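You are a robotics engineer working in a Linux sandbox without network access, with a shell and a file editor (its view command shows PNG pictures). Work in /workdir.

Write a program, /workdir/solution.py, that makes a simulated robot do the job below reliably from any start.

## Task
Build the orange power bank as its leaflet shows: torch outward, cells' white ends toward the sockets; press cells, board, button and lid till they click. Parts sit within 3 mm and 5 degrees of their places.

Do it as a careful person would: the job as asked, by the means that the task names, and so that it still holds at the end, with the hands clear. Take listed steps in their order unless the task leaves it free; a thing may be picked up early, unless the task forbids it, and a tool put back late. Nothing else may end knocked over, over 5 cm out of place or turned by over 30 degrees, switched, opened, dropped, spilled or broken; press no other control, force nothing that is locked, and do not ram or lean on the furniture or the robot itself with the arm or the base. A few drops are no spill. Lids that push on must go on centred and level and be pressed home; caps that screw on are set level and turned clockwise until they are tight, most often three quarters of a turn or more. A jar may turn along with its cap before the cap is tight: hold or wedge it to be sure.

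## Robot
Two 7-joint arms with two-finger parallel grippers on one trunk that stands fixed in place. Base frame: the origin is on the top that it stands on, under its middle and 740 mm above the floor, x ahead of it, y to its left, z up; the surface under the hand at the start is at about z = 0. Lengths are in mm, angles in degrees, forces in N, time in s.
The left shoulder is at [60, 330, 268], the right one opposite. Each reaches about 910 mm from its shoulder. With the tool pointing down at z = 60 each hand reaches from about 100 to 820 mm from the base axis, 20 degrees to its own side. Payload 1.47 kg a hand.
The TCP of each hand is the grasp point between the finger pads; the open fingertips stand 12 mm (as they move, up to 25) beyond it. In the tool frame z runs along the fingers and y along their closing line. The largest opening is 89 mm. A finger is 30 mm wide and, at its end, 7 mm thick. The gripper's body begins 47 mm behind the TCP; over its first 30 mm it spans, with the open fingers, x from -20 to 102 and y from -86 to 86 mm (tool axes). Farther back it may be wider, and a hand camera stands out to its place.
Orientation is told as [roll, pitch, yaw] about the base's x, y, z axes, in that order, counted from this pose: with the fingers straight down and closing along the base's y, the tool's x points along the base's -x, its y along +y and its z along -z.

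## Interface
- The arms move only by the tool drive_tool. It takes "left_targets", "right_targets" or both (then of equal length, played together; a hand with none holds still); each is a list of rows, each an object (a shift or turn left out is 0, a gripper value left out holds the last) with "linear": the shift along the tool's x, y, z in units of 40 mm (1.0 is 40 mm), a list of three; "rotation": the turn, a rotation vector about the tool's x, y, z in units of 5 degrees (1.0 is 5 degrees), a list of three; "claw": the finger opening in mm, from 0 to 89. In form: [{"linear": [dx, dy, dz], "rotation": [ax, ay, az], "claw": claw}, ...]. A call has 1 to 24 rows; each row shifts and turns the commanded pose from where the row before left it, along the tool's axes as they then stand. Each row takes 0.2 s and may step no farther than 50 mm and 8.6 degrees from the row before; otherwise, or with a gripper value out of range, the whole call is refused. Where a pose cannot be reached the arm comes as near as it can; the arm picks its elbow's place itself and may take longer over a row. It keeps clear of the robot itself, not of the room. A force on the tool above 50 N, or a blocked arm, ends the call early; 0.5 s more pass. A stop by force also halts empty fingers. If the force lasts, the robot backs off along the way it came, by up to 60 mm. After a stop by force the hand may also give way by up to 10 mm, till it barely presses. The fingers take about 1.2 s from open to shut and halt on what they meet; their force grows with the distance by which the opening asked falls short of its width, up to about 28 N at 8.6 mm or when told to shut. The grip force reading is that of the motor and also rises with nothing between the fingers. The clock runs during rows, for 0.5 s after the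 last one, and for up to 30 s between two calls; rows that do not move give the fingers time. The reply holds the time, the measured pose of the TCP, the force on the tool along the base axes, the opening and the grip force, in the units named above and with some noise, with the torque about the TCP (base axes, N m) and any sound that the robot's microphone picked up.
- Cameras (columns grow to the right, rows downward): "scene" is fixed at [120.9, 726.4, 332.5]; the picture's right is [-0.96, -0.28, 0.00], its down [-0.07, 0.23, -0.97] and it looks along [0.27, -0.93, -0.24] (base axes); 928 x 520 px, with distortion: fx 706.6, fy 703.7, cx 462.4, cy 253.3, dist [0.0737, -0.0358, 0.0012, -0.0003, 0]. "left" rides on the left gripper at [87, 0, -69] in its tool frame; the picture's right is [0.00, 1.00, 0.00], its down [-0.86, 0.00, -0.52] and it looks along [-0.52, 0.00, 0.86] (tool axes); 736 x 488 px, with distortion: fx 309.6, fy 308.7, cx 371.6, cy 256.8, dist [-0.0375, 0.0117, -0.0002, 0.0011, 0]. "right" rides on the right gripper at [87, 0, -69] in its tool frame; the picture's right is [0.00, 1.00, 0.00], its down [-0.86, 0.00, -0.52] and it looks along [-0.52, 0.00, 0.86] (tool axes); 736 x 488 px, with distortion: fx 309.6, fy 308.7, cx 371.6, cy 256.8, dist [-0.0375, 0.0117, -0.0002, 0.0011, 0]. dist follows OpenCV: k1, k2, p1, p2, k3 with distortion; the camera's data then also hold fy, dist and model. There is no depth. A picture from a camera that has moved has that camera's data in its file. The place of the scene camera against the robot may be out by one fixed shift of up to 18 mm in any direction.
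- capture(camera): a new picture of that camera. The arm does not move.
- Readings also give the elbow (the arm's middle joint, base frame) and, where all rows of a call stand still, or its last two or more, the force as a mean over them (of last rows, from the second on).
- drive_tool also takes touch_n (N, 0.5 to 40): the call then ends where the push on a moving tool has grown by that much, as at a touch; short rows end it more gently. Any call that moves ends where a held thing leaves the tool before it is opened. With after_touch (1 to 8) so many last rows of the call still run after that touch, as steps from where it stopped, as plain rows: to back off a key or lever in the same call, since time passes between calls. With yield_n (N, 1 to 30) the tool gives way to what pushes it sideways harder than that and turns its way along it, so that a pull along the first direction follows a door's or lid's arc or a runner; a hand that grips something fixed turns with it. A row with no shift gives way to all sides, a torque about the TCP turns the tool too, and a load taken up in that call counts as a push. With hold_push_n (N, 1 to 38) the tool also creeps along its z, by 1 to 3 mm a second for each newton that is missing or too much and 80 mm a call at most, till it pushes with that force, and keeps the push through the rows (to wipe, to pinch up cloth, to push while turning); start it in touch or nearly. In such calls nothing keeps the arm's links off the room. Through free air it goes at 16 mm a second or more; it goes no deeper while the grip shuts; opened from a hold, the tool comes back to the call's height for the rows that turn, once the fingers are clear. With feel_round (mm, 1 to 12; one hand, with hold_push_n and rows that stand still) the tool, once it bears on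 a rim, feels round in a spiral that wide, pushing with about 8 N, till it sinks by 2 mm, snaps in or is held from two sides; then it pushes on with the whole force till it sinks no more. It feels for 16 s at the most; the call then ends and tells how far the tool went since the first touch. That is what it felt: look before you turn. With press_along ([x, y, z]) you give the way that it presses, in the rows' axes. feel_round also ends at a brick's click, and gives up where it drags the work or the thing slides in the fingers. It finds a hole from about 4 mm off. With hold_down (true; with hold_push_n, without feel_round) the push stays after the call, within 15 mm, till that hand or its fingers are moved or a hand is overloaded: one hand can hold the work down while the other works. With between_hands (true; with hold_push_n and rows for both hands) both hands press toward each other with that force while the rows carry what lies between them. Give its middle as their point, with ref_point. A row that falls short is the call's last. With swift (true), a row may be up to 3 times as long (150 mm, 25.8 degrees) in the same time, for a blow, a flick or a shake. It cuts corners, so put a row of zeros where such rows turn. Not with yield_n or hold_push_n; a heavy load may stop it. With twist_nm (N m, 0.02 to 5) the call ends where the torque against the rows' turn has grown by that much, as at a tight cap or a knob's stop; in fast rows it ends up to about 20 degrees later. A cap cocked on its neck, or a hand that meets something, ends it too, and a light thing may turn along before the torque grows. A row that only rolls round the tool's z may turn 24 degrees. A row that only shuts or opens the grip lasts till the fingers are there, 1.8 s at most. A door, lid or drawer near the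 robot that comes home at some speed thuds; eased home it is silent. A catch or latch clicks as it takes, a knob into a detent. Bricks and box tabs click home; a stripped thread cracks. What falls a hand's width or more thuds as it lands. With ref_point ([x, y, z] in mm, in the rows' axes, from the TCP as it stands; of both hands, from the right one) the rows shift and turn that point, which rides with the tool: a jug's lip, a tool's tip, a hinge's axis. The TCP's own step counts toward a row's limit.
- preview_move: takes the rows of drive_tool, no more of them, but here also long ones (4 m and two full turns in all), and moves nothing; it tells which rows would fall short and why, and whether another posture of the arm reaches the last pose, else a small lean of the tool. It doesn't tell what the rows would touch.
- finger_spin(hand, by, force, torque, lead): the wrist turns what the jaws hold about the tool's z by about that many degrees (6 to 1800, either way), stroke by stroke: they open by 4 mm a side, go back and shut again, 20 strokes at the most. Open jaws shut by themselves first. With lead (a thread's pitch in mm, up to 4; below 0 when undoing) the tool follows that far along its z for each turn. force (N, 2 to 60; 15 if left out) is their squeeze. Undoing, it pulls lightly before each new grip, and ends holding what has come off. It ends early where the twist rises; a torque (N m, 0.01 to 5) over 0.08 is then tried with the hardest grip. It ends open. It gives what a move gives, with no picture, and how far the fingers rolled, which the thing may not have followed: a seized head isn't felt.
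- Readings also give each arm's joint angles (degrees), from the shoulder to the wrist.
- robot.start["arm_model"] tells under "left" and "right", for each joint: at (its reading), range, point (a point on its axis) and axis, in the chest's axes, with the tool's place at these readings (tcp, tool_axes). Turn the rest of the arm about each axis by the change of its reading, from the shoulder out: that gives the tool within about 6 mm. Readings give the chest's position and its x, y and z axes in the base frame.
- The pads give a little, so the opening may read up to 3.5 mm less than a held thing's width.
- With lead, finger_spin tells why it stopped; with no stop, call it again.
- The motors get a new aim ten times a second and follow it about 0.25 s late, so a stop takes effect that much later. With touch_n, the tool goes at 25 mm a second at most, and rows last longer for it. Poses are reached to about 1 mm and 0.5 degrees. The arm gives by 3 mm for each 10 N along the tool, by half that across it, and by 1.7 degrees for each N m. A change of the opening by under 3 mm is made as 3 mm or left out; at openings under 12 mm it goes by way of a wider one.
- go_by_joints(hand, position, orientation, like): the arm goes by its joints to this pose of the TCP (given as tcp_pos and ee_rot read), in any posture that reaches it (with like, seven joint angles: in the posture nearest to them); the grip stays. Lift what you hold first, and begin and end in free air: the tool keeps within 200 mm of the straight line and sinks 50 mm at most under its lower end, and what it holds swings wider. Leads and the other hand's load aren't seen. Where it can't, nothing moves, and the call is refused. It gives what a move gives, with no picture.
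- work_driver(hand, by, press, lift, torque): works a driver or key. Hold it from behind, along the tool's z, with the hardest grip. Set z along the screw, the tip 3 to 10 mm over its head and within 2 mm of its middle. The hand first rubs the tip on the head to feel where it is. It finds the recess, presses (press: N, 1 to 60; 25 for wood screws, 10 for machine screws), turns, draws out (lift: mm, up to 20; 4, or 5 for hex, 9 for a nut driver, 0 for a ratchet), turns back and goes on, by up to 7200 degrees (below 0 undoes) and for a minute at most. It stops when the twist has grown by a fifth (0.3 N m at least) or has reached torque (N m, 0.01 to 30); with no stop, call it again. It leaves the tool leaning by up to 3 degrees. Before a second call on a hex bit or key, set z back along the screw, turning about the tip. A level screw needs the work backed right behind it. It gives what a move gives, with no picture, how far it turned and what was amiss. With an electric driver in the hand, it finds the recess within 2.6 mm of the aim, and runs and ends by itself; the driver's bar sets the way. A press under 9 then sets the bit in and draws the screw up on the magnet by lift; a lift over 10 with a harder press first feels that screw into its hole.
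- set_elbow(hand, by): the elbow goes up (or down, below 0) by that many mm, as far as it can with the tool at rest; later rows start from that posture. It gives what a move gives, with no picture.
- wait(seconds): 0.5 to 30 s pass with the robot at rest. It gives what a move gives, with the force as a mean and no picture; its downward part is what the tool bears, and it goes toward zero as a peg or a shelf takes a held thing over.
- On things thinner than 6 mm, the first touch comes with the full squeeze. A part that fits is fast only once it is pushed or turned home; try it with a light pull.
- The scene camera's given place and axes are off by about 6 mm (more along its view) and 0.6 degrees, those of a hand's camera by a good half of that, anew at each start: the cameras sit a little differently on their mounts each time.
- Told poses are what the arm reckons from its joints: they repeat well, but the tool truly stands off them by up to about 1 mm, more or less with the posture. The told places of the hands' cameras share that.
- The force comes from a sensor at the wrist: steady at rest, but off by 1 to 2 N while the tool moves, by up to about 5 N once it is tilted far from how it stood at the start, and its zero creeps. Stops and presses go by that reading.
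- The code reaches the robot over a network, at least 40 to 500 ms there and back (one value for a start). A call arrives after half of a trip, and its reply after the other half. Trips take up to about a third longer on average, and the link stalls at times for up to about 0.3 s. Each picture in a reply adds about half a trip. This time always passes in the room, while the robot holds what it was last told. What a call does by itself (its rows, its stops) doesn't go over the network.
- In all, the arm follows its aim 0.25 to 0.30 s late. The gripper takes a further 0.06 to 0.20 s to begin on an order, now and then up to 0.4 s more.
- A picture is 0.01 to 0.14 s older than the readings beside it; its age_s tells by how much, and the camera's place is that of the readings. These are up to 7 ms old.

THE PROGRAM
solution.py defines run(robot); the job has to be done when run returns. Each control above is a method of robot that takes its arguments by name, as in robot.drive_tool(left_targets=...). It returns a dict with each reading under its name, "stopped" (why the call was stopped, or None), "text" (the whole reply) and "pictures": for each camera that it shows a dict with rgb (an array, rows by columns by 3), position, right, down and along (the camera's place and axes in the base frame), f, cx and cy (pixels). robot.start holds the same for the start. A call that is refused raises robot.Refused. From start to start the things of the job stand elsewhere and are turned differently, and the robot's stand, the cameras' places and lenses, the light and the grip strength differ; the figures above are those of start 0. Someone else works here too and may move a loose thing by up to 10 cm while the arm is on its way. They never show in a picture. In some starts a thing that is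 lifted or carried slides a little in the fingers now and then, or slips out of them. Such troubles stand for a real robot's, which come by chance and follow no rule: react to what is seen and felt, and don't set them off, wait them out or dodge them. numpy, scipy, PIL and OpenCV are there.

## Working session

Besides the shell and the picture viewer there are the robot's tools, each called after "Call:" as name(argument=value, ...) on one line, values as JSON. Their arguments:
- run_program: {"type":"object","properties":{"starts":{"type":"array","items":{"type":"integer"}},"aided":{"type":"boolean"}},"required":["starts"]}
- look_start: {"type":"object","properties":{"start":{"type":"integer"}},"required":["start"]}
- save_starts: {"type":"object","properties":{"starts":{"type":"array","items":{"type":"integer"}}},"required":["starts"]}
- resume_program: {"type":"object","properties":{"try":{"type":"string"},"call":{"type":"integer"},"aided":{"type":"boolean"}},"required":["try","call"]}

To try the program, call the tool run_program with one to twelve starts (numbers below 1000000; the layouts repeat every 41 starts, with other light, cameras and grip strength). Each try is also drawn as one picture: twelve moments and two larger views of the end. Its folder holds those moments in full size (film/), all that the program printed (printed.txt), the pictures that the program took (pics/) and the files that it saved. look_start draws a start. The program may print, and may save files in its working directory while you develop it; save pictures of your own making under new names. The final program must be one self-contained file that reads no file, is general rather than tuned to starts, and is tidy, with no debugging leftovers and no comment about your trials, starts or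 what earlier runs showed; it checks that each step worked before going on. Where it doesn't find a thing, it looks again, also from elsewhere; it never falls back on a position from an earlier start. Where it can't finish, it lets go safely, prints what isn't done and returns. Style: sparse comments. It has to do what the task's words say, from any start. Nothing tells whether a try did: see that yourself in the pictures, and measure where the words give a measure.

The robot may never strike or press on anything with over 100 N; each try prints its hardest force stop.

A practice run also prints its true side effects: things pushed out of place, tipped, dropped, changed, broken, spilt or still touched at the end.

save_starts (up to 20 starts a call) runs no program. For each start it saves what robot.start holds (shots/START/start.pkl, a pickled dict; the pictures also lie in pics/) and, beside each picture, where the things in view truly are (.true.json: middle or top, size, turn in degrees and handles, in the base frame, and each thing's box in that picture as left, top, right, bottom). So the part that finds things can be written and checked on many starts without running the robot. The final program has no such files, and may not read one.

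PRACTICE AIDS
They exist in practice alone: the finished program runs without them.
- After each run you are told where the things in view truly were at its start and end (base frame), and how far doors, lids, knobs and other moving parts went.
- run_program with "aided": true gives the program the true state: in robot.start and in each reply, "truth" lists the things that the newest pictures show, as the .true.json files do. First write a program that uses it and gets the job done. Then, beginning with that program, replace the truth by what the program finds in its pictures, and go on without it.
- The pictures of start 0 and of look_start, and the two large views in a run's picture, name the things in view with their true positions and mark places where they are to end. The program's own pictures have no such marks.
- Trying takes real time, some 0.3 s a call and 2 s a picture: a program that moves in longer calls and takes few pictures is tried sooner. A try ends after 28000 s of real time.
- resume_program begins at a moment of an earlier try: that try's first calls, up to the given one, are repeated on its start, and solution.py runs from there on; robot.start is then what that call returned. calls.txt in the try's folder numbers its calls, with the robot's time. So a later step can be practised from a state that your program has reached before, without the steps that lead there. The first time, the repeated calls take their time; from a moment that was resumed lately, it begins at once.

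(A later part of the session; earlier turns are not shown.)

```bash
cd /workdir && ls && wc -l src/*.py && cat src/f_job.py
```

```text
__pycache__
dev
final.sh
mk.sh
pics
runs
shots
solution.py
src
start0
   367 src/a_kin.py
   138 src/b_arms.py
   279 src/c_see.py
   240 src/d_parts.py
   296 src/e_find.py
   772 src/f_job.py
    10 src/g_run.py
  2102 total


# ---------------------------------------------------------------- the job

HOVER = 42.0
SURVEYS = [(340, [(290, 320), (290, 120), (320, 520)]), (270, [(200, 480), (370, 400), (200, 250), (370, 170)])]
SQUEEZE = {"pad": 4.5}
SIDE_VIEWS = [(-55, 42), (-25, 45), (10, 45), (-55, 0), (35, 0)]
LID_VIEWS = [(-10, 80), (-45, 76), (25, 76), (-10, 68), (-70, 68), (50, 68)]
Reach = collections.namedtuple("Reach", "cost pose posture opening lift")
NO_REACH = Reach(np.inf, None, None, None, None)
Plan = collections.namedtuple("Plan", "cost hand thing grasp pick put")


def finger_room(tool, opening, things, heights=(0, 5, 10, 16)):
    """The least gap that the fingers keep to the table and to these things as they come down to a pose."""
    fingers = finger_shape(round(opening))
    points = apply(tool @ FINGER_SEAT, np.vstack([fingers.points[::2], fingers.hull[-32:]]))
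    gap = points[:, 2].min()
    balls = BALLS[BALLS[:, 0] == 7]
    points = np.vstack([points + h * UP for h in heights] + [apply(tool, balls[:, 1:4])])
    radii = np.r_[np.zeros(len(points) - len(balls)), balls[:, 4] + 2]
    for thing in things:
        if norm(thing.pose[:2, 3] - tool[:2, 3]) < 240:
            gap = min(gap, (thing.shape.distance(apply(inv(thing.pose), points)) - radii).min())
    return gap


def least_lift(kind, tool, opening, things):
    """How far over its place a part has to be let go so that the fingers can open."""
    lifts = np.arange(0, 13.5 if kind == "cell" else 2.5, 0.5)
    return next((h for h in lifts if finger_room(raised(tool, h), opening, things, (0, 3)) > 0.3), np.inf)


def level(pose):
    return flat(*pose[:3, 3], yaw_of(pose))


class Builder(Arms):
    def __init__(self, robot):
        super().__init__(robot)
        self.mount = {}
        self.hand = "left"
        self.shell = None
        self.todo = list(STEPS)
        self.loose, self.fitted, self.rests = [], [], {}
        self.lost, self.misread, self.barred = {}, [], []
        self.stale, self.pads_in_doubt = True, False
        self.clicks_before, self.fumbles = 0, 0

    def built(self):
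        return [Thing(thing.kind, self.shell.pose @ thing.pose) for thing in self.fitted]

    def around(self, but=None):
        things = self.loose + list(self.rests.values()) + FIXTURES + [self.shell]
        return [thing for thing in things + (self.built() if but is not self.shell else []) if thing is not but]

    def held(self, shot):
        return [Thing(self.load.thing.kind, shot.tool @ self.load.offset)] if self.load else []

    # ------------------------------------------------------------ looking

    def look(self, hand):
        self.read(self.robot.wait(seconds=0.5))
        picture = self.robot.capture(camera=hand)["pictures"][hand]
        shot = Shot(picture, self.pose(hand)[:3, 3], self.width(hand), self.mount.get(hand, NOMINAL_MOUNT))
        shot.blinds = [(finger_shape(round(shot.opening)), shot.tool @ FINGER_SEAT, 1.0)]
        return shot

    def find_room(self):
        """Places the room by the work mat, as the hands see it from where they stand or from higher up."""
        for _ in range(3):
            with contextlib.suppress(Missing):
                return Room(np.array(mat_corner([self.look(hand) for hand in HANDS])) - [6, 0])
            for hand in HANDS:
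                self.line(hand, raised(self.aim[hand], 30))
        raise Trouble("the work mat is not to be seen")

    def calibrate(self, hand):
        """Finds how the camera sits on the hand from where it sees the fingers."""
        views = []
        for opening in (89, 50, 15):
            self.claw(hand, opening)
            shot = self.look(hand)
            shot.camera, shot.blinds = NOMINAL_MOUNT, []
            views.append((shot, finger_shape(shot.opening)))
        seat, _ = fit(views, FINGER_SEAT, [4, 3, 4, 0.4, 0.4, 0.4])
        seat, share = fit(views, seat, [1, 1, 1, 0.3, 0.3, 0.3], False)
        self.note("calibrated", hand, share, untwist(inv(FINGER_SEAT) @ seat))
        if share < 0.6:
            raise Trouble("the %s camera does not see its fingers" % hand)
        self.mount[hand] = FINGER_SEAT @ inv(seat) @ NOMINAL_MOUNT

    def view_from(self, x, y, height, hands=HANDS):
        """Pictures (one, or none if it is out of reach) from over this point of the table."""
        options = []
        for hand in [self.load.hand] if self.load else hands:
            for yaw, lean in itertools.product((0, 180, 90, -90), (28, 16)):
                tool = down(0, 0, 0, yaw) @ frame(rot=turn_about(1, lean))
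                camera = tool @ NOMINAL_MOUNT
                tool[:3, 3] = np.array([x, y, 0]) + camera[:3, 2] * height / camera[2, 2] - camera[:3, 3]
                cost, chain = choose_posture(self.room, hand, [tool], PARKED[other(hand)], self.bulk(hand), self.joints(hand), 4.0)
                if chain:
                    options.append((cost + 30 * (hand != self.hand) + 30 * (yaw % 180 != 0) - lean, hand, chain[0]))
        for _, hand, posture in sorted(options, key=lambda option: option[0])[:3]:
            try:
                self.go(hand, posture)
            except Barred:
                continue
            if not self.load:
                self.claw(hand, 0)
            shot = self.look(hand)
            return [shot.among(FIXTURES + self.held(shot), 2.0)]
        return []

    def wanted(self):
        """The parts still to be fitted that are not in a hand."""
        return collections.Counter(kind for kind, _ in self.todo) - collections.Counter([self.load.thing.part] if self.load else [])

    def lacking(self):
        return self.wanted() - collections.Counter(thing.part for thing in self.loose)

    def survey(self):
        """Looks the table over for the shell and for the parts that are still to be fitted."""
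        self.rise(self.hand)
        shots = []
        for part, side in itertools.product(set(self.lost) & set(self.wanted()), SIDES):
            shots += self.view_from(self.lost[part][0, 3], self.lost[part][1, 3] + 60 * side, 220)
        for height, spots in SURVEYS:
            for x, y in spots:
                shots += self.view_from(x, self.room.mat_right + y, height)
            for _ in range(2):
                gap = Chart(shots, self.room).gap()
                shots += [] if gap is None else self.view_from(min(gap[0], self.room.front - 110), gap[1], height)
            if self.shell is None:
                self.room = Room(np.array(mat_corner(shots)) - [5, 0])
            seen = self.take_stock(Chart(shots, self.room), thorough=height == SURVEYS[-1][0])
            self.note("stock", len(shots), int(seen), dict(self.lacking()))
            if seen and not self.lacking():
                break
        if self.shell is None:
            raise Missing("the shell is not to be seen")
        self.stale = False

    def take_stock(self, chart, thorough):
        """Brings the things' poses up to date and tells whether the shell was seen."""
        wanted = self.wanted() - collections.Counter({part: 2 for part in self.lost if part not in ("cell", "lid")})
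        shells, self.loose = find_as_laid_out(chart, self.fitted, wanted, self.rests)
        self.shell = shells[0] if shells else self.shell
        if self.shell is None:
            return False
        for thing in self.loose:
            thing.stray = thing.part in self.lost
        for rest in self.rests.values() if self.lost else ():
            rest.pose = chart.follow(rest)
        for part in list(self.lacking().elements()):
            seats = [self.shell.pose @ seat for kind, seat in self.todo if kind == part]
            slots = [seat @ flat(0, y) for seat in seats for y in (-12, 0, 12) if part == "pad"]
            if part in RACK:
                slots = seats + [rest.pose @ RACK[part] for rest in self.rests.values() if rest.kind == "plate rest"]
            if thorough or part in self.lost:
                self.loose += chart.hunt(part, self.lost.get(part, self.shell.pose), self.around(), self.misread, slots)
        return bool(shells)

    def side_looks(self, hand, shifts, count):
        """Pictures from beside the place where the hand hovers, one from each side at most."""
        home, posture, shots = self.aim[hand], self.joints(hand), {}
        ahead = unit(np.cross(home[:3, 1], -UP))
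        for (along, across), side in itertools.product(shifts, SIDES):
            if len(shots) < count and side not in shots:
                if self.glide(hand, frame(along * ahead + side * across * np.cross(-UP, ahead)) @ home):
                    shots[side] = self.look(hand)
                self.travel(hand, posture)
        return list(shots.values())

    def sight(self, hand, thing):
        """Measures a loose part from the hovering hand."""
        shots = self.side_looks(hand, SIDE_VIEWS, 1 + (thing.part in SLOTS or thing.stray)) + [self.look(hand)]
        shots = [shot.among(self.around(thing) + (self.built() if thing is self.shell else [])) for shot in shots]
        sigma = thing.play(3, 2 if thing.kind == "cell" or thing.stray else 1.5, 3)
        views = [(shot, thing.shape) for shot in shots]
        pose, share = fit(views, thing.pose, sigma)
        self.note("sight", thing.kind, thing.pose, pose, share)
        rivals = []
        if thing.kind == "torch plate":
            self.note("lens", "", lens_glow(shots, pose), lens_glow(shots, pose @ HALF_TURN))
            rivals = [(pose @ HALF_TURN, lens_glow(shots, pose @ HALF_TURN) - lens_glow(shots, pose) - 0.08)]
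        elif thing.kind == "lying button":
            misfits = [sum(outline_misfit(shot, ROUND_TOPPED, T) for shot in shots) for T in (pose, pose @ HALF_TURN)]
            thing.sure -= misfits[0] - misfits[1]
            rivals = [(pose @ HALF_TURN, -thing.sure)]
            thing.sure = abs(thing.sure) + 0.1
            self.note("ends", thing.kind, misfits[0], misfits[1])
        elif thing.part not in ("shell", "pad", "button") and thing.kind not in SLOTS:
            pattern = Pattern([Thing(thing.kind, np.eye(4))])
            merit = share + pattern.match(shots, pose) + 0.1 * (thing.kind not in FALLEN)
            fits = [fit(views, pose @ turn, sigma) for turn in [HALF_TURN] + MISTAKES.get(thing.kind, [])]
            rivals = [(turned, rival + pattern.match(shots, turned) - merit) for turned, rival in fits if rival > 0.5]
            self.note("way", thing.kind, merit, [round(lead, 2) for _, lead in rivals])
        for turned, lead in rivals:
            if lead > 0:
                thing.pose = turned if thing.stray else level(turned)
                raise Barred("the %s lies the other way round" % thing.part)
        if share < (0.65 if thing.part == "button" else 0.5):
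            raise Missing("the %s is not where it was" % thing.part)
        thing.pose = level(pose) if thing.kind in SLOTS or (thing.kind in FALLEN and tilt_of(pose) < 3.5) else pose

    def sight_shell(self, shots, doubt, cover=()):
        """Measures the shell; once it is full, together with the parts that stand out of it."""
        built = self.built()
        views = [(shot.among(built + self.held(shot) + list(cover), 1.0), self.shell.shape) for shot in shots]
        for thing, placed in zip(self.fitted, built):
            if len(built) > 10 and (thing.kind in SLOTS or thing.kind == "button"):
                others = [t for t in built if t is not placed] + [self.shell]
                shape = Shape([solid.moved(thing.pose) for solid in thing.shape.solids], 3.0)
                views += [(shot.among(others + self.held(shot), 0.4), shape) for shot in shots]
        pose, share = fit(views, self.shell.pose, [doubt, doubt, 0.8, 0.1, 0.1, doubt / 2])
        for shift in (-6, 6) if share < 0.87 else ():
            rival, rival_share = fit(views, self.shell.pose @ flat(shift, 0), [3, 3, 0.8, 0.1, 0.1, 1.5])
            if rival_share > share + 0.06:
                pose, share = rival, rival_share
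        self.note("shell", "", self.shell.pose, pose, share)
        if share < 0.6:
            raise Missing("the shell is not where it was")
        self.shell.pose = level(pose)

    def sight_load(self, shot):
        """Measures how the part sits between the fingers."""
        load = self.load
        guess = shot.tool @ load.offset
        closing = np.abs(load.offset[1, :3])
        for doubt in (1.5, 4):
            pose, share = fit([(shot, load.thing.shape)], guess, doubt * np.r_[1.02 - closing, 0.03 + 1.4 * closing])
            self.note("load", load.thing.kind, guess, pose, share)
            if share > 0.65:
                if norm(apply(pose, load.thing.shape.corners) - apply(guess, load.thing.shape.corners)).max() > MANNERS[load.thing.kind].slide:
                    load.offset = inv(shot.tool) @ pose
                    self.note("slid", load.thing.kind)
                return
        if share < 0.35 and load.thing.kind not in SLOTS:
            raise Stuck("the %s sits badly in the fingers" % load.thing.kind)

    # ------------------------------------------------------------ planning

    def is_barred(self, hand, tool):
        return any(h == hand and norm(untwist(inv(T) @ tool)) < 6 for h, T in self.barred)

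    def posture(self, hand, tool, opening, near):
        if self.is_barred(hand, tool):
            return np.inf, None
        cost, chain = choose_posture(self.room, hand, [raised(tool, HOVER), tool], PARKED[other(hand)], finger_balls(opening), near, 4.0)
        return cost, chain and chain[0]

    def reach_part(self, hand, thing, grasp):
        best, things = NO_REACH, self.around(thing)
        for twin, price in twins_of(thing.kind):
            pose = thing.pose @ twin
            tool = pose @ grasp.pose
            gap, opening = max((min(finger_room(tool, w, things), 3) + w / 100, w)
                               for w in (max(grasp.width + slack, 14) for slack in ((7,) if grasp.probe else (12, 6))))
            gap = min(gap, finger_room(tool, grasp.width, things, (0,)) + 1) if thing.stray else gap
            if price < best.cost and gap > 1.2 - 0.3 * grasp.probe:
                cost, posture = self.posture(hand, tool, opening, self.joints(hand))
                cost += price + 8 * max(0, 3 - gap) + 80 * max(0, 1.2 - gap) + 120 * grasp.probe * max(0, abs(tool[2, 1]) - 0.05)
                if cost < best.cost:
                    best = Reach(cost, pose, posture, opening, 0)
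        return best

    def reach_place(self, hand, places, thing, hold, width, near):
        """The easiest of some (pose, price) places for a part held with the tool at this pose in its frame."""
        best, opening, things = NO_REACH, max(width + 4.5, 12), self.around(thing)
        for pose, price in places:
            tool = pose @ hold
< truncated lines 293-516 >
...elf.plan([self.shell], [(pose, 0)])
                self.note("plan", "shell %d %d %d" % (dx, dy, turn), plan)
                if plan.hand:
                    self.take(plan)
                    self.set_down(plan.put)
                    return True
        return False

    def shove(self, thing):
        """Pushes a part toward free room with the shut fingers, so that a standing plate falls over. Tells whether it could."""
        things, corners, standing = self.around(thing), apply(thing.pose, thing.shape.corners), thing.kind in SLOTS
        x, y, z = (corners.min(0) + corners.max(0)) / 2
        for far, turn in itertools.product((22, 38, 55), (0, 180, 90, 270, 45, 135, 225, 315)[:2 if standing else None]):
            way = flat(x, y, 2 * z - 7 if standing else max(z - 1.5, 0.5), yaw_of(thing.pose) + turn)
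            start, push = way @ flat(apply(inv(way), corners)[:, 0].min() - 12, 0, 0, 90), way[:3, 0] * far
            if not self.is_free(thing, frame(push) @ thing.pose, 10):
                continue
            tool = self.point_at(start, [grasp for grasp in POINTING if all(
                finger_room(frame(part * push + UP) @ start @ grasp.pose, 0, things) > 1 for part in (0, 0.5, 1))])
            if tool is not None:
                hand = self.hand
                self.line(hand, raised(tool, 25))
                if self.line(hand, tool, 2, rest=1, touch_n=3):
                    self.line(hand, raised(self.aim[hand], 1))
                self.line(hand, frame(push + 3 * unit(push)) @ self.aim[hand], 2.5, touch_n=8)
                self.line(hand, frame(-5 * unit(push)) @ self.aim[hand], 3)
                self.line(hand, raised(self.aim[hand], HOVER), 8)
                self.lost[thing.part] = frame(push) @ thing.pose
                return True
        return False

    def fetch(self, kind, seat):
        for _ in range(7):
            things = [thing for thing in self.loose if thing.part == kind]
            in_the_way = [thing for thing in things if beneath(self.shell, apply(thing.pose, thing.shape.points[::5]), 0).any()]
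            things = in_the_way or things
            if not things:
                raise Missing("no %s is to be seen" % kind)
            first = things[0]
            slotted = first.kind in SLOTS and any(beneath(t, first.pose[None, :3, 3], 0)[0] for t in (self.shell, *self.rests.values()))
            if first.kind in SLOTS and first.stray and not slotted and self.shove(first):
                raise Missing("the %s had to be laid over to show which way is up" % kind)
            if first.stray and self.fumbles > 2 and not slotted and self.shove(first):
                self.fumbles = 0
                raise Missing("the %s had to be pushed clear" % kind)
            if first.kind in FALLEN:
                moved = (not first.stray and self.relay(things, stand=True)) or self.relay(things)
            elif (kind == "lid" and in_the_way or kind == "pad" and tilt_of(first.pose) > 6) and self.relay(things):
                moved = True
            else:
                if kind == "lid" and self.pads_in_doubt and not in_the_way:
                    self.check_pads()
                plan = self.plan(things, self.seats(kind, seat))
                self.note("plan", kind, plan)
                if plan.hand:
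                    return self.take(plan)
                moved = self.relay(things) if self.is_handy(self.shell.pose) else self.shift_shell()
            if not moved:
                if not slotted and self.shove(first):
                    raise Missing("the %s had to be pushed clear" % kind)
                break
        self.barred.clear()
        raise Missing("the %s cannot be brought to its place" % kind)

    def in_slot(self, seat):
        """Whether the held plate has sunk into its slot and not beside it. Feeling for the slot may have dragged the shell."""
        self.sight_shell([self.look(self.load.hand)], 3)
        off = inv(self.shell.pose @ seat) @ self.pose(self.load.hand) @ self.load.offset
        self.note("slot", self.load.thing.kind, round(off[0, 3], 1), round(off[1, 3], 1))
        return abs(off[0, 3]) < 2.4

    def insert(self, kind, seat):
        load, manner = self.load, MANNERS[kind]
        if load.thing.kind != kind or not load.grasp.direct:
            raise Stuck("the %s was on its way to the table" % load.thing.part)
        hand = load.hand
        put = self.reach_place(hand, self.seats(kind, seat), load.thing, inv(load.offset), load.grasp.width, self.joints(hand))
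        if put.posture is None:
            raise Stuck("the %s cannot be put in as it is held" % kind)
        seat = inv(self.shell.pose) @ put.pose
        self.hover(hand, put.posture, raised(put.pose @ inv(load.offset), put.lift))
        for i, nudge in enumerate(manner.nudges):
            if i % 3 == 0 or kind == "lid":
                self.line(hand, raised(self.shell.pose @ seat @ inv(load.offset), HOVER), 8)
                shots = self.side_looks(hand, LID_VIEWS, 2) if kind == "lid" else []
                shot = self.look(hand)
                self.sight_load(shot)
                self.sight_shell(shots + [shot], 2.5)
            if kind != "lid":
                self.line(hand, raised(self.shell.pose @ seat @ inv(load.offset), 24 if kind == "cell" else 17), 8)
                self.sight_shell([self.look(hand)], 2.5 if i else 1)
            goal = self.shell.pose @ seat @ flat(*nudge) @ inv(load.offset)
            lift = min(least_lift(kind, goal, put.opening, self.around()), put.lift + 4) if kind == "cell" else put.lift
            entry = max(lift, manner.entry) + 2.5
            height = self.hook_on(goal, SIDES[i % 2]) if kind == "lid" else self.lower(goal, entry, lift or -1.5 * (kind != "pad"))
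            if kind in SLOTS:
                if -1.7 < height < manner.proud and self.in_slot(seat):
                    self.line(hand, raised(self.aim[hand], 1))
                    return self.release(put.opening)
            elif height < max(manner.proud, lift + 1.2) or (kind == "cell" and i > 4 and height < entry):
                return self.release(put.opening)
            self.line(hand, raised(self.aim[hand], max(entry - height, 0) + 3), 4)
        raise Stuck("the %s does not go into its place" % kind)

    def check(self, kind, seat):
        """Looks whether the part sits in its place."""
        hand = self.hand
        self.claw(hand, 30 if kind in SLOTS else 60)
        shot = self.look(hand)
        if kind != "lid":
            self.sight_shell([shot], 0.6 if kind == "pad" else 2.5, [Thing(kind, self.shell.pose @ seat)])
        views = [(shot.among([self.shell] + self.built()), SHAPES[kind])]
        place, turns = self.shell.pose @ seat, {"cell": (0.02, 1, 1.5), "button": (0.02, 0.02, 0.02)}.get(kind, (1, 1, 1.5))
        pose, share = fit(views, place, np.r_[2, 2, 0.7, turns])
        self.note("check", kind, place, pose, share)
        self.note("paint", kind, Pattern([Thing(kind, np.eye(4))]).match([views[0][0]], pose))
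        if share < 0.45:
            self.lost[kind] = place
            raise Missing("the %s is not in its place" % kind)
        if norm((pose - place)[:2, 3]) > MANNERS[kind].leeway or abs(wrap(yaw_of(pose) - yaw_of(place))) > 3.5:
            self.loose.append(Thing(kind, level(pose), kind not in SLOTS))
            raise Barred("the %s lies askew" % kind)

    def check_again(self, kind, seat):
        tool = self.poise(self.shell.pose @ seat @ frame((0, 0, 10)))
        self.line(self.hand, raised(tool, HOVER))
        self.check(kind, seat)

    def check_pads(self):
        """The pads lie loose, so a lid that came down badly may have shifted them."""
        for pad in [thing for thing in self.fitted if thing.kind == "pad"]:
            self.fitted.remove(pad)
            self.todo.insert(0, ("pad", pad.pose))
            self.check_again(*self.todo[0])
            self.fitted.append(Thing(*self.todo.pop(0)))
        self.pads_in_doubt = False

    def unhook(self, seat, tool):
        """Wipes the fingertips in over both ends of a cell's bay, so that an end that lies on a rib drops in."""
        for side in SIDES:
            start, end = (frame(self.shell.pose[:3, :3] @ (side * x, 0, 4)) @ tool for x in (53, 39))
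            self.line(self.hand, raised(tool, 16))
            if self.open_line(self.hand, start):
                self.line(self.hand, raised(start, 12))
                if not self.line(self.hand, start, 2, touch_n=3):
                    self.line(self.hand, end, 1.5, touch_n=6)
                self.line(self.hand, raised(self.aim[self.hand], 12), 4)
        self.line(self.hand, raised(tool, HOVER))
        self.check("cell", seat)

    def point_at(self, spot, grasps):
        """Brings a shut hand over a spot, held in the easiest of these ways, and returns the tool's pose on the spot."""
        options = [(*self.posture(hand, spot @ grasp.pose, 0, self.joints(hand)), hand, grasp) for hand in HANDS for grasp in grasps]
        for _, posture, hand, grasp in sorted((o for o in options if o[1] is not None), key=lambda o: o[0] + o[3].price):
            with contextlib.suppress(Barred):
                self.make_ready(hand, 0)
                self.hover(hand, posture, spot @ grasp.pose)
                return spot @ grasp.pose
        return None

    def poise(self, spot):
        """Readies a shut hand for pressing on a spot of the shell and returns the tool's pose there."""
        for tool in (spot @ grasp.pose for grasp in POINTING):
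            if norm(untwist(inv(self.aim[self.hand]) @ tool)[3:]) < 30 and self.open_line(self.hand, raised(tool, 20), tool, raised(tool, HOVER)):
                self.claw(self.hand, 0)
                return tool
        tool, before = self.point_at(spot, POINTING), self.shell.pose
        if tool is None:
            raise Trouble("no hand reaches the spot to be pressed")
        self.sight_shell([self.look(self.hand)], 2.5)
        return self.shell.pose @ inv(before) @ tool

    def press(self, kind, seat):
        """Presses a part with the shut fingers till it clicks."""
        clicks = self.clicks_before
        for spot in PRESS_SPOTS.get(kind, ()):
            if self.clicks > clicks:
                return
            goal = self.poise(self.shell.pose @ seat @ frame(spot))
            hand = self.hand
            self.line(hand, raised(goal, 20))
            if not self.line(hand, raised(goal, 10), 4, touch_n=3):
                self.line(hand, raised(goal, -3), 1.2, touch_n=3)
            self.note("touch", kind, goal, self.pose(hand), self.force(hand))
            height = self.pose(hand)[2, 3] - goal[2, 3]
            if kind == "cell" and spot[0] == 0 and height > 2.5:
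                self.unhook(seat, goal)
                continue
            if kind != "cell" and height > 4.5:
                self.line(hand, raised(goal, HOVER), 8)
                break
            for _ in range(16):
                force = self.force(hand)
                if self.clicks > clicks or force[2] > 45 or self.pose(hand)[2, 3] < goal[2, 3] - 4.5:
                    break
                aside = ((goal - self.pose(hand))[:3, 3] + 0.15 * force) * [1, 1, 0]
                self.line(hand, frame(0.5 * aside - min(2.5, (49 - force[2]) / 3.5) * UP) @ self.aim[hand], 1.3, rest=1)
            self.note("pressed", kind, goal, self.pose(hand), (self.force(hand), self.clicks - clicks))
            self.line(hand, raised(goal, 6), 4)
            self.line(hand, raised(goal, HOVER))
        if kind in PRESS_SPOTS and self.clicks == clicks:
            upturned = kind == "button" and kind in self.lost
            self.loose.append(Thing("upturned button" if upturned else kind, self.shell.pose @ seat, True))
            raise Barred("the %s does not click" % kind)

    def fallen_home(self):
        """Whether a part that is due lies in a seat already; that step is then brought forward."""
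        for (i, (kind, seat)), thing in itertools.product(enumerate(self.todo), self.loose):
            off = inv(self.shell.pose @ seat) @ thing.pose
            askew = abs(wrap(yaw_of(off), {"pad": 180, "button": 1}.get(kind, 360)))
            if (kind == thing.kind == self.todo[0][0] != "lid" and norm(off[:2, 3]) < MANNERS[kind].leeway
                    and off[2, 3] < MANNERS[kind].proud and askew < 4):
                self.todo.insert(0, self.todo.pop(i))
                self.loose.remove(thing)
                return True
        return False

    def advance(self, trouble):
        """Fits the next part, after making up for the last trouble."""
        if isinstance(trouble, Stuck):
            self.put_back()
        at_home = False
        if self.stale:
            self.survey()
            at_home = not self.load and self.fallen_home()
        if not (self.fitted or self.load or at_home or self.is_handy(self.shell.pose)):
            self.shift_shell()
        if not (self.load or at_home) and self.todo[0][0] == "cell" and self.wanted()["cell"] % 2 == 0:
            self.order_lanes()
        kind, seat = self.todo[0]
        if at_home:
            self.check_again(kind, seat)
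        else:
            if not self.load:
                self.fetch(kind, seat)
            self.clicks_before = self.clicks
            self.insert(kind, seat)
            self.check(kind, seat)
        self.press(kind, seat)
        self.fitted.append(Thing(*self.todo.pop(0)))
        self.clicks_before = self.clicks

    def build(self):
        self.room = self.room or self.find_room()
        trouble, setbacks = None, collections.Counter()
        while self.todo:
            try:
                self.advance(trouble)
                trouble = None
            except (Barred, Missing, Slipped, Stuck, self.robot.Refused) as error:
                trouble = error
                self.note("again", trouble)
                self.stale |= not isinstance(error, Barred)
                self.pads_in_doubt |= self.todo[0][0] == "lid"
                setbacks[len(self.todo)] += 1 if isinstance(error, Barred) else 2
                if setbacks[len(self.todo)] > 36:
                    raise
                if isinstance(error, Slipped):
                    self.lost[error.part] = error.pose
                    self.read(self.robot.wait(seconds=1.5))

    def let_down(self):
        hand = self.load.hand
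        self.line(hand, raised(self.aim[hand], -self.aim[hand][2, 3]), 3, touch_n=4)
        self.release(min(self.width(hand) + 10, 89))

    def withdraw(self):
        """Sets down what a hand still holds and takes the hand away."""
        for way in (self.put_back, self.let_down):
            with contextlib.suppress(Trouble, self.robot.Refused):
                if self.load:
                    way()
        with contextlib.suppress(Trouble, self.robot.Refused):
            if self.room:
                self.rise(self.hand)
                self.travel(self.hand, PARKED[self.hand])
```

```bash
cd /workdir && sed -n 290,520p src/f_job.py
```

```text
                price = grasp.price + 15 * (hand != self.hand) + np.clip(apart, 0, 30)
                if price < best.cost and (grasp.direct or not direct):
                    pick = self.reach_part(hand, thing, grasp)
                    if price + pick.cost < best.cost:
                        put = self.reach_place(hand, places, thing, grasp.pose, grasp.width, pick.posture)
                        if price + pick.cost + put.cost < best.cost:
                            best = Plan(price + pick.cost + put.cost, hand, thing, grasp, pick, put)
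        return best

    def is_free(self, thing, pose, gap):
        outline = apply(pose, thing.shape.points[::3])
        return (outline[:, 0].max() < self.room.front and outline[:, 1].min() > self.room.mat_right
                and all(t.shape.distance(apply(inv(t.pose), outline)).min() > gap for t in self.around(thing)))

    def free_spots(self, thing):
        """Places on the table, nearest to the shell first, where a part would lie well apart from all else."""
        grid = level_grid(0, (200, self.room.front - 90), self.room.mat_right + np.array([100, 540]), 25).reshape(-1, 3)
        for x, y, _ in grid[np.argsort(norm(grid - self.shell.pose[:3, 3]))]:
            poses = [flat(x, y, RESTING.get(thing.kind, 0), yaw_of(self.shell.pose) + a) for a in (0, 180, 90, 270)]
            poses = [T for T in poses if self.is_free(thing, T, 24)]
            if poses:
                yield poses

    def is_handy(self, pose, limit=100):
        """Whether every seat can be reached with an upright hand if the shell stands like this."""
        for kind, seat in sorted(self.todo, key=lambda step: -abs(step[1][0, 3])):
            tools = [(hand, pose @ seat @ twin @ grasp.pose, grasp.width + 5) for hand in HANDS for grasp in grasps_of(kind)
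                     for twin, price in twins_of(kind)[:2 if kind == "pad" else 1] if grasp.direct and grasp.price == 0]
            if not any(self.posture(hand, tool, opening, None)[0] < limit for hand, tool, opening in tools):
                return False
        return True

    def is_easy(self, thing):
        return any(self.reach_part(hand, thing, grasp).cost < 90 for grasp in grasps_of(thing.kind) if grasp.direct for hand in HANDS)

    def order_lanes(self):
        """Leaves that lane of a bay for last over which the hand can lean more easily."""
        def effort(step):
            pose = self.shell.pose @ step[1] @ frame(rot=turn_about(0, -LEAN * np.sign(step[1][1, 3])))
            return min(self.posture(hand, pose @ grasp.pose, 23, None)[0] for hand in HANDS for grasp in grasps_of("cell") if grasp.direct)

        self.todo[:2] = sorted(self.todo[:2], key=effort, reverse=True)

    # ------------------------------------------------------------ handling

    def go(self, hand, posture):
        if np.abs(self.joints(other(hand)) - PARKED[other(hand)]).max() > 6:
            self.travel(other(hand), PARKED[other(hand)])
        self.hand = hand
        self.travel(hand, posture)
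        if hand not in self.mount:
            self.calibrate(hand)

    def make_ready(self, hand, opening):
        if hand not in self.mount:
            self.view_from(330, self.room.mat_right + 280, 300, [hand])
        self.claw(hand, opening)

    def hover(self, hand, posture, tool):
        try:
            self.go(hand, posture)
            if not self.open_line(hand, tool):
                raise Barred("the %s hand cannot come down there" % hand)
        except Barred:
            self.barred.append((hand, tool))
            raise

    def take(self, plan):
        hand, thing, grasp = plan.hand, plan.thing, plan.grasp
        thing.pose = plan.pick.pose
        self.make_ready(hand, plan.pick.opening)
        self.hover(hand, plan.pick.posture, thing.pose @ grasp.pose)
        self.claw(hand, plan.pick.opening)
        seen = False
        try:
            self.sight(hand, thing)
            seen = True
            offset = self.grip(hand, thing, grasp, plan.pick.opening)
        except Missing:
            self.lost[thing.part] = thing.pose
            self.misread.append((thing, 0.06 if seen else 0.2))
            self.fumbles += seen
            raise
        self.fumbles = 0
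        self.loose = [t for t in self.loose if t is not thing]
        self.load = Load(hand, thing, grasp, offset, self.width(hand))
        self.line(hand, raised(self.aim[hand], 18), 4)
        self.line(hand, raised(self.aim[hand], HOVER - 18))

    def grip(self, hand, thing, grasp, opening):
        """Shuts the hovering hand on a part and returns the part's pose in the tool's frame."""
        goal = thing.pose @ grasp.pose
        if thing.stray and finger_room(goal, opening, self.around(thing)) < -0.25 * grasp.probe:
            raise Barred("the fingers have no room beside the %s" % thing.part)
        self.line(hand, raised(goal, 22))
        if not self.line_up(hand, raised(goal, 0.4 * grasp.probe), (3, 0.8 if thing.kind in SLOTS else 2), 5):
            self.barred.append((hand, goal))
            self.line(hand, raised(goal, HOVER))
            raise Missing("the fingers met something on their way to the %s" % thing.part)
        growth = (tip_of(opening) - tip_of(grasp.width)) * goal[2, 2]
        if grasp.probe and self.line(hand, raised(goal, -grasp.probe - growth), 0.8, rest=1, touch_n=3):
            self.note("table", thing.kind, goal, self.pose(hand), self.force(hand))
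            self.line(hand, raised(self.aim[hand], growth - 0.2), rest=1)
        offset = inv(self.pose(hand)) @ thing.pose
        offset[1, 3], offset[:3, :3] = inv(grasp.pose)[1, 3], grasp.pose[:3, :3].T
        for _ in range(3):
            if not self.drive(hand, [{"claw": max(grasp.width - SQUEEZE.get(thing.kind, 9), 0)}, {}, {}]):
                break
        self.note("shut", thing.kind, goal, self.pose(hand), (self.width(hand), self.state[hand + "_grasp_force"], self.force(hand)))
        if abs(self.width(hand) - grasp.width + (2 if thing.kind == "pad" else 0.7)) > min(2, 0.5 * grasp.width):
            self.barred.append((hand, goal))
            self.claw(hand, opening)
            self.line(hand, raised(goal, HOVER))
            raise Missing("the fingers did not close on the %s" % thing.part)
        return offset

    def release(self, opening):
        hand, self.load = self.load.hand, None
        for _ in range(2):
            if not self.drive(hand, [{"claw": float(opening)}, {}, {}]):
                break
        self.line(hand, raised(self.aim[hand], 14), 4)
        self.line(hand, raised(self.aim[hand], HOVER - 14))

    def line_up(self, hand, goal, leeway, touch=4):
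        """Comes down to a pose, and again if the joints' friction leaves the tool beside it. Tells whether it came freely."""
        aim = goal
        for tries_left in range(3, -1, -1):
            if self.line(hand, aim, 3, rest=1, touch_n=touch):
                return False
            if (np.abs(self.stray(hand, goal)) < leeway).all() or not tries_left:
                return True
            aim = frame(0.7 * (goal - self.pose(hand))[:3, 3] * [1, 1, 0]) @ aim
            self.line(hand, raised(aim, 4), 4)

    def lower(self, goal, entry, stop):
        """Lowers the load till it touches, or to a height over the goal; a plate feels for its slot. Returns the height."""
        hand = self.load.hand
        if self.line_up(hand, raised(goal, entry), 0.45):
            self.line(hand, raised(self.aim[hand], stop - entry), 1.2, touch_n=4)
        if self.load.thing.kind in SLOTS and self.pose(hand)[2, 3] > goal[2, 3] + 3.5:
            self.note("feel", self.load.thing.kind, goal, self.pose(hand), 0)
            self.drive(hand, [{}, {}], hold_push_n=6, feel_round=3, press_along=(-UP @ goal[:3, :3]).tolist())
            self.aim[hand] = self.pose(hand)
        self.note("down", self.load.thing.kind, goal, self.pose(hand), stop)
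        return self.pose(hand)[2, 3] - goal[2, 3]

    def hook_on(self, goal, end):
        """Lowers the lid with one end low, draws that end up to its plate and levels it, so that the other end clears too."""
        def tool(inward, height, pitch):
            return goal @ offset @ frame((end * (93 - inward), 0, height), turn_about(1, end * pitch)) @ flat(-93 * end, 0) @ inv(offset)

        hand, offset = self.load.hand, self.load.offset
        self.line(hand, tool(-2, 22, 3.5), 8)
        if self.line_up(hand, tool(-2, 15, 3.5), (0.8, 0.4)):
            goal = self.aim[hand] @ inv(tool(-2, 15, 3.5)) @ goal
            if not (self.line(hand, tool(-2, 4.5, 3.5), 1.2, touch_n=4) or self.line(hand, tool(1.2, 4.5, 3.5), 1)):
                self.shell.pose = self.shell.pose @ flat(-1.6 * end, 0)
                if not self.line(hand, tool(2.5, 4.5, 0), 1, touch_n=6):
                    self.line(hand, tool(1.4, -1.5, 0), 1.2, touch_n=4)
        self.note("down", "lid", goal, self.pose(hand), end)
        return self.pose(hand)[2, 3] - goal[2, 3]

    def set_down(self, put):
        load = self.load
        goal = put.pose @ inv(load.offset)
        self.hover(load.hand, put.posture, raised(goal, put.lift))
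        self.line(load.hand, raised(goal, 22))
        self.lower(goal, 14, put.lift or -4)
        if load.thing.kind == "shell":
            self.shell.pose = put.pose
        else:
            self.loose.append(load.thing.put_at(put.pose))
        self.release(max(load.grasp.width + 8, 14))

    def put_back(self):
        """Sets the load down where it came from, or else on a free spot."""
        load = self.load
        self.rise(load.hand)
        for poses in itertools.islice(itertools.chain([[load.thing.pose]] * (not load.thing.stray), self.free_spots(load.thing)), 20):
            places = [(pose, 0) for pose in poses]
            put = self.reach_place(load.hand, places, load.thing, inv(load.offset), load.grasp.width, self.joints(load.hand))
            if put.posture is not None:
                with contextlib.suppress(Barred):
                    return self.set_down(put)
        raise Trouble("the %s cannot be set down" % load.thing.kind)

    def relay(self, things, stand=False):
        """Brings one of these parts to a spot where it is easier to take, standing it up if asked. Tells whether it could."""
        first = things[0]
        for poses in itertools.islice(self.free_spots(first), 0, 60, 3):
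            poses = [pose @ first.standing() for pose in poses] if stand else poses
            plan = self.plan(things, [(pose, 0) for pose in poses if self.is_easy(first.put_at(pose))], direct=stand)
            self.note("plan", "relay" + " up" * stand, plan)
            if plan.hand:
                self.take(plan)
                self.set_down(plan.put)
                return True
        return False

    def shift_shell(self):
        """Moves the shell, as little as will do, to where all its seats can be reached."""
        moves = itertools.product(range(-140, 141, 20), range(-140, 141, 20), range(-90, 91, 15))
        moves = sorted(moves, key=lambda move: np.hypot(*move[:2]) + 1.5 * abs(move[2]))[1:]
        for gap, (dx, dy, turn) in itertools.product((28, 13), moves):
            pose = frame((dx, dy, 0)) @ self.shell.pose @ flat(0, 0, 0, turn)
            if self.is_free(self.shell, pose, gap) and self.is_handy(pose, 45):
                plan = self.plan([self.shell], [(pose, 0)])
                self.note("plan", "shell %d %d %d" % (dx, dy, turn), plan)
                if plan.hand:
                    self.take(plan)
                    self.set_down(plan.put)
                    return True
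        return False

    def shove(self, thing):
        """Pushes a part toward free room with the shut fingers, so that a standing plate falls over. Tells whether it could."""
        things, corners, standing = self.around(thing), apply(thing.pose, thing.shape.corners), thing.kind in SLOTS
        x, y, z = (corners.min(0) + corners.max(0)) / 2
        for far, turn in itertools.product((22, 38, 55), (0, 180, 90, 270, 45, 135, 225, 315)[:2 if standing else None]):
            way = flat(x, y, 2 * z - 7 if standing else max(z - 1.5, 0.5), yaw_of(thing.pose) + turn)
            start, push = way @ flat(apply(inv(way), corners)[:, 0].min() - 12, 0, 0, 90), way[:3, 0] * far
            if not self.is_free(thing, frame(push) @ thing.pose, 10):
                continue
            tool = self.point_at(start, [grasp for grasp in POINTING if all(
                finger_room(frame(part * push + UP) @ start @ grasp.pose, 0, things) > 1 for part in (0, 0.5, 1))])
            if tool is not None:
                hand = self.hand
                self.line(hand, raised(tool, 25))
                if self.line(hand, tool, 2, rest=1, touch_n=3):
                    self.line(hand, raised(self.aim[hand], 1))
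```

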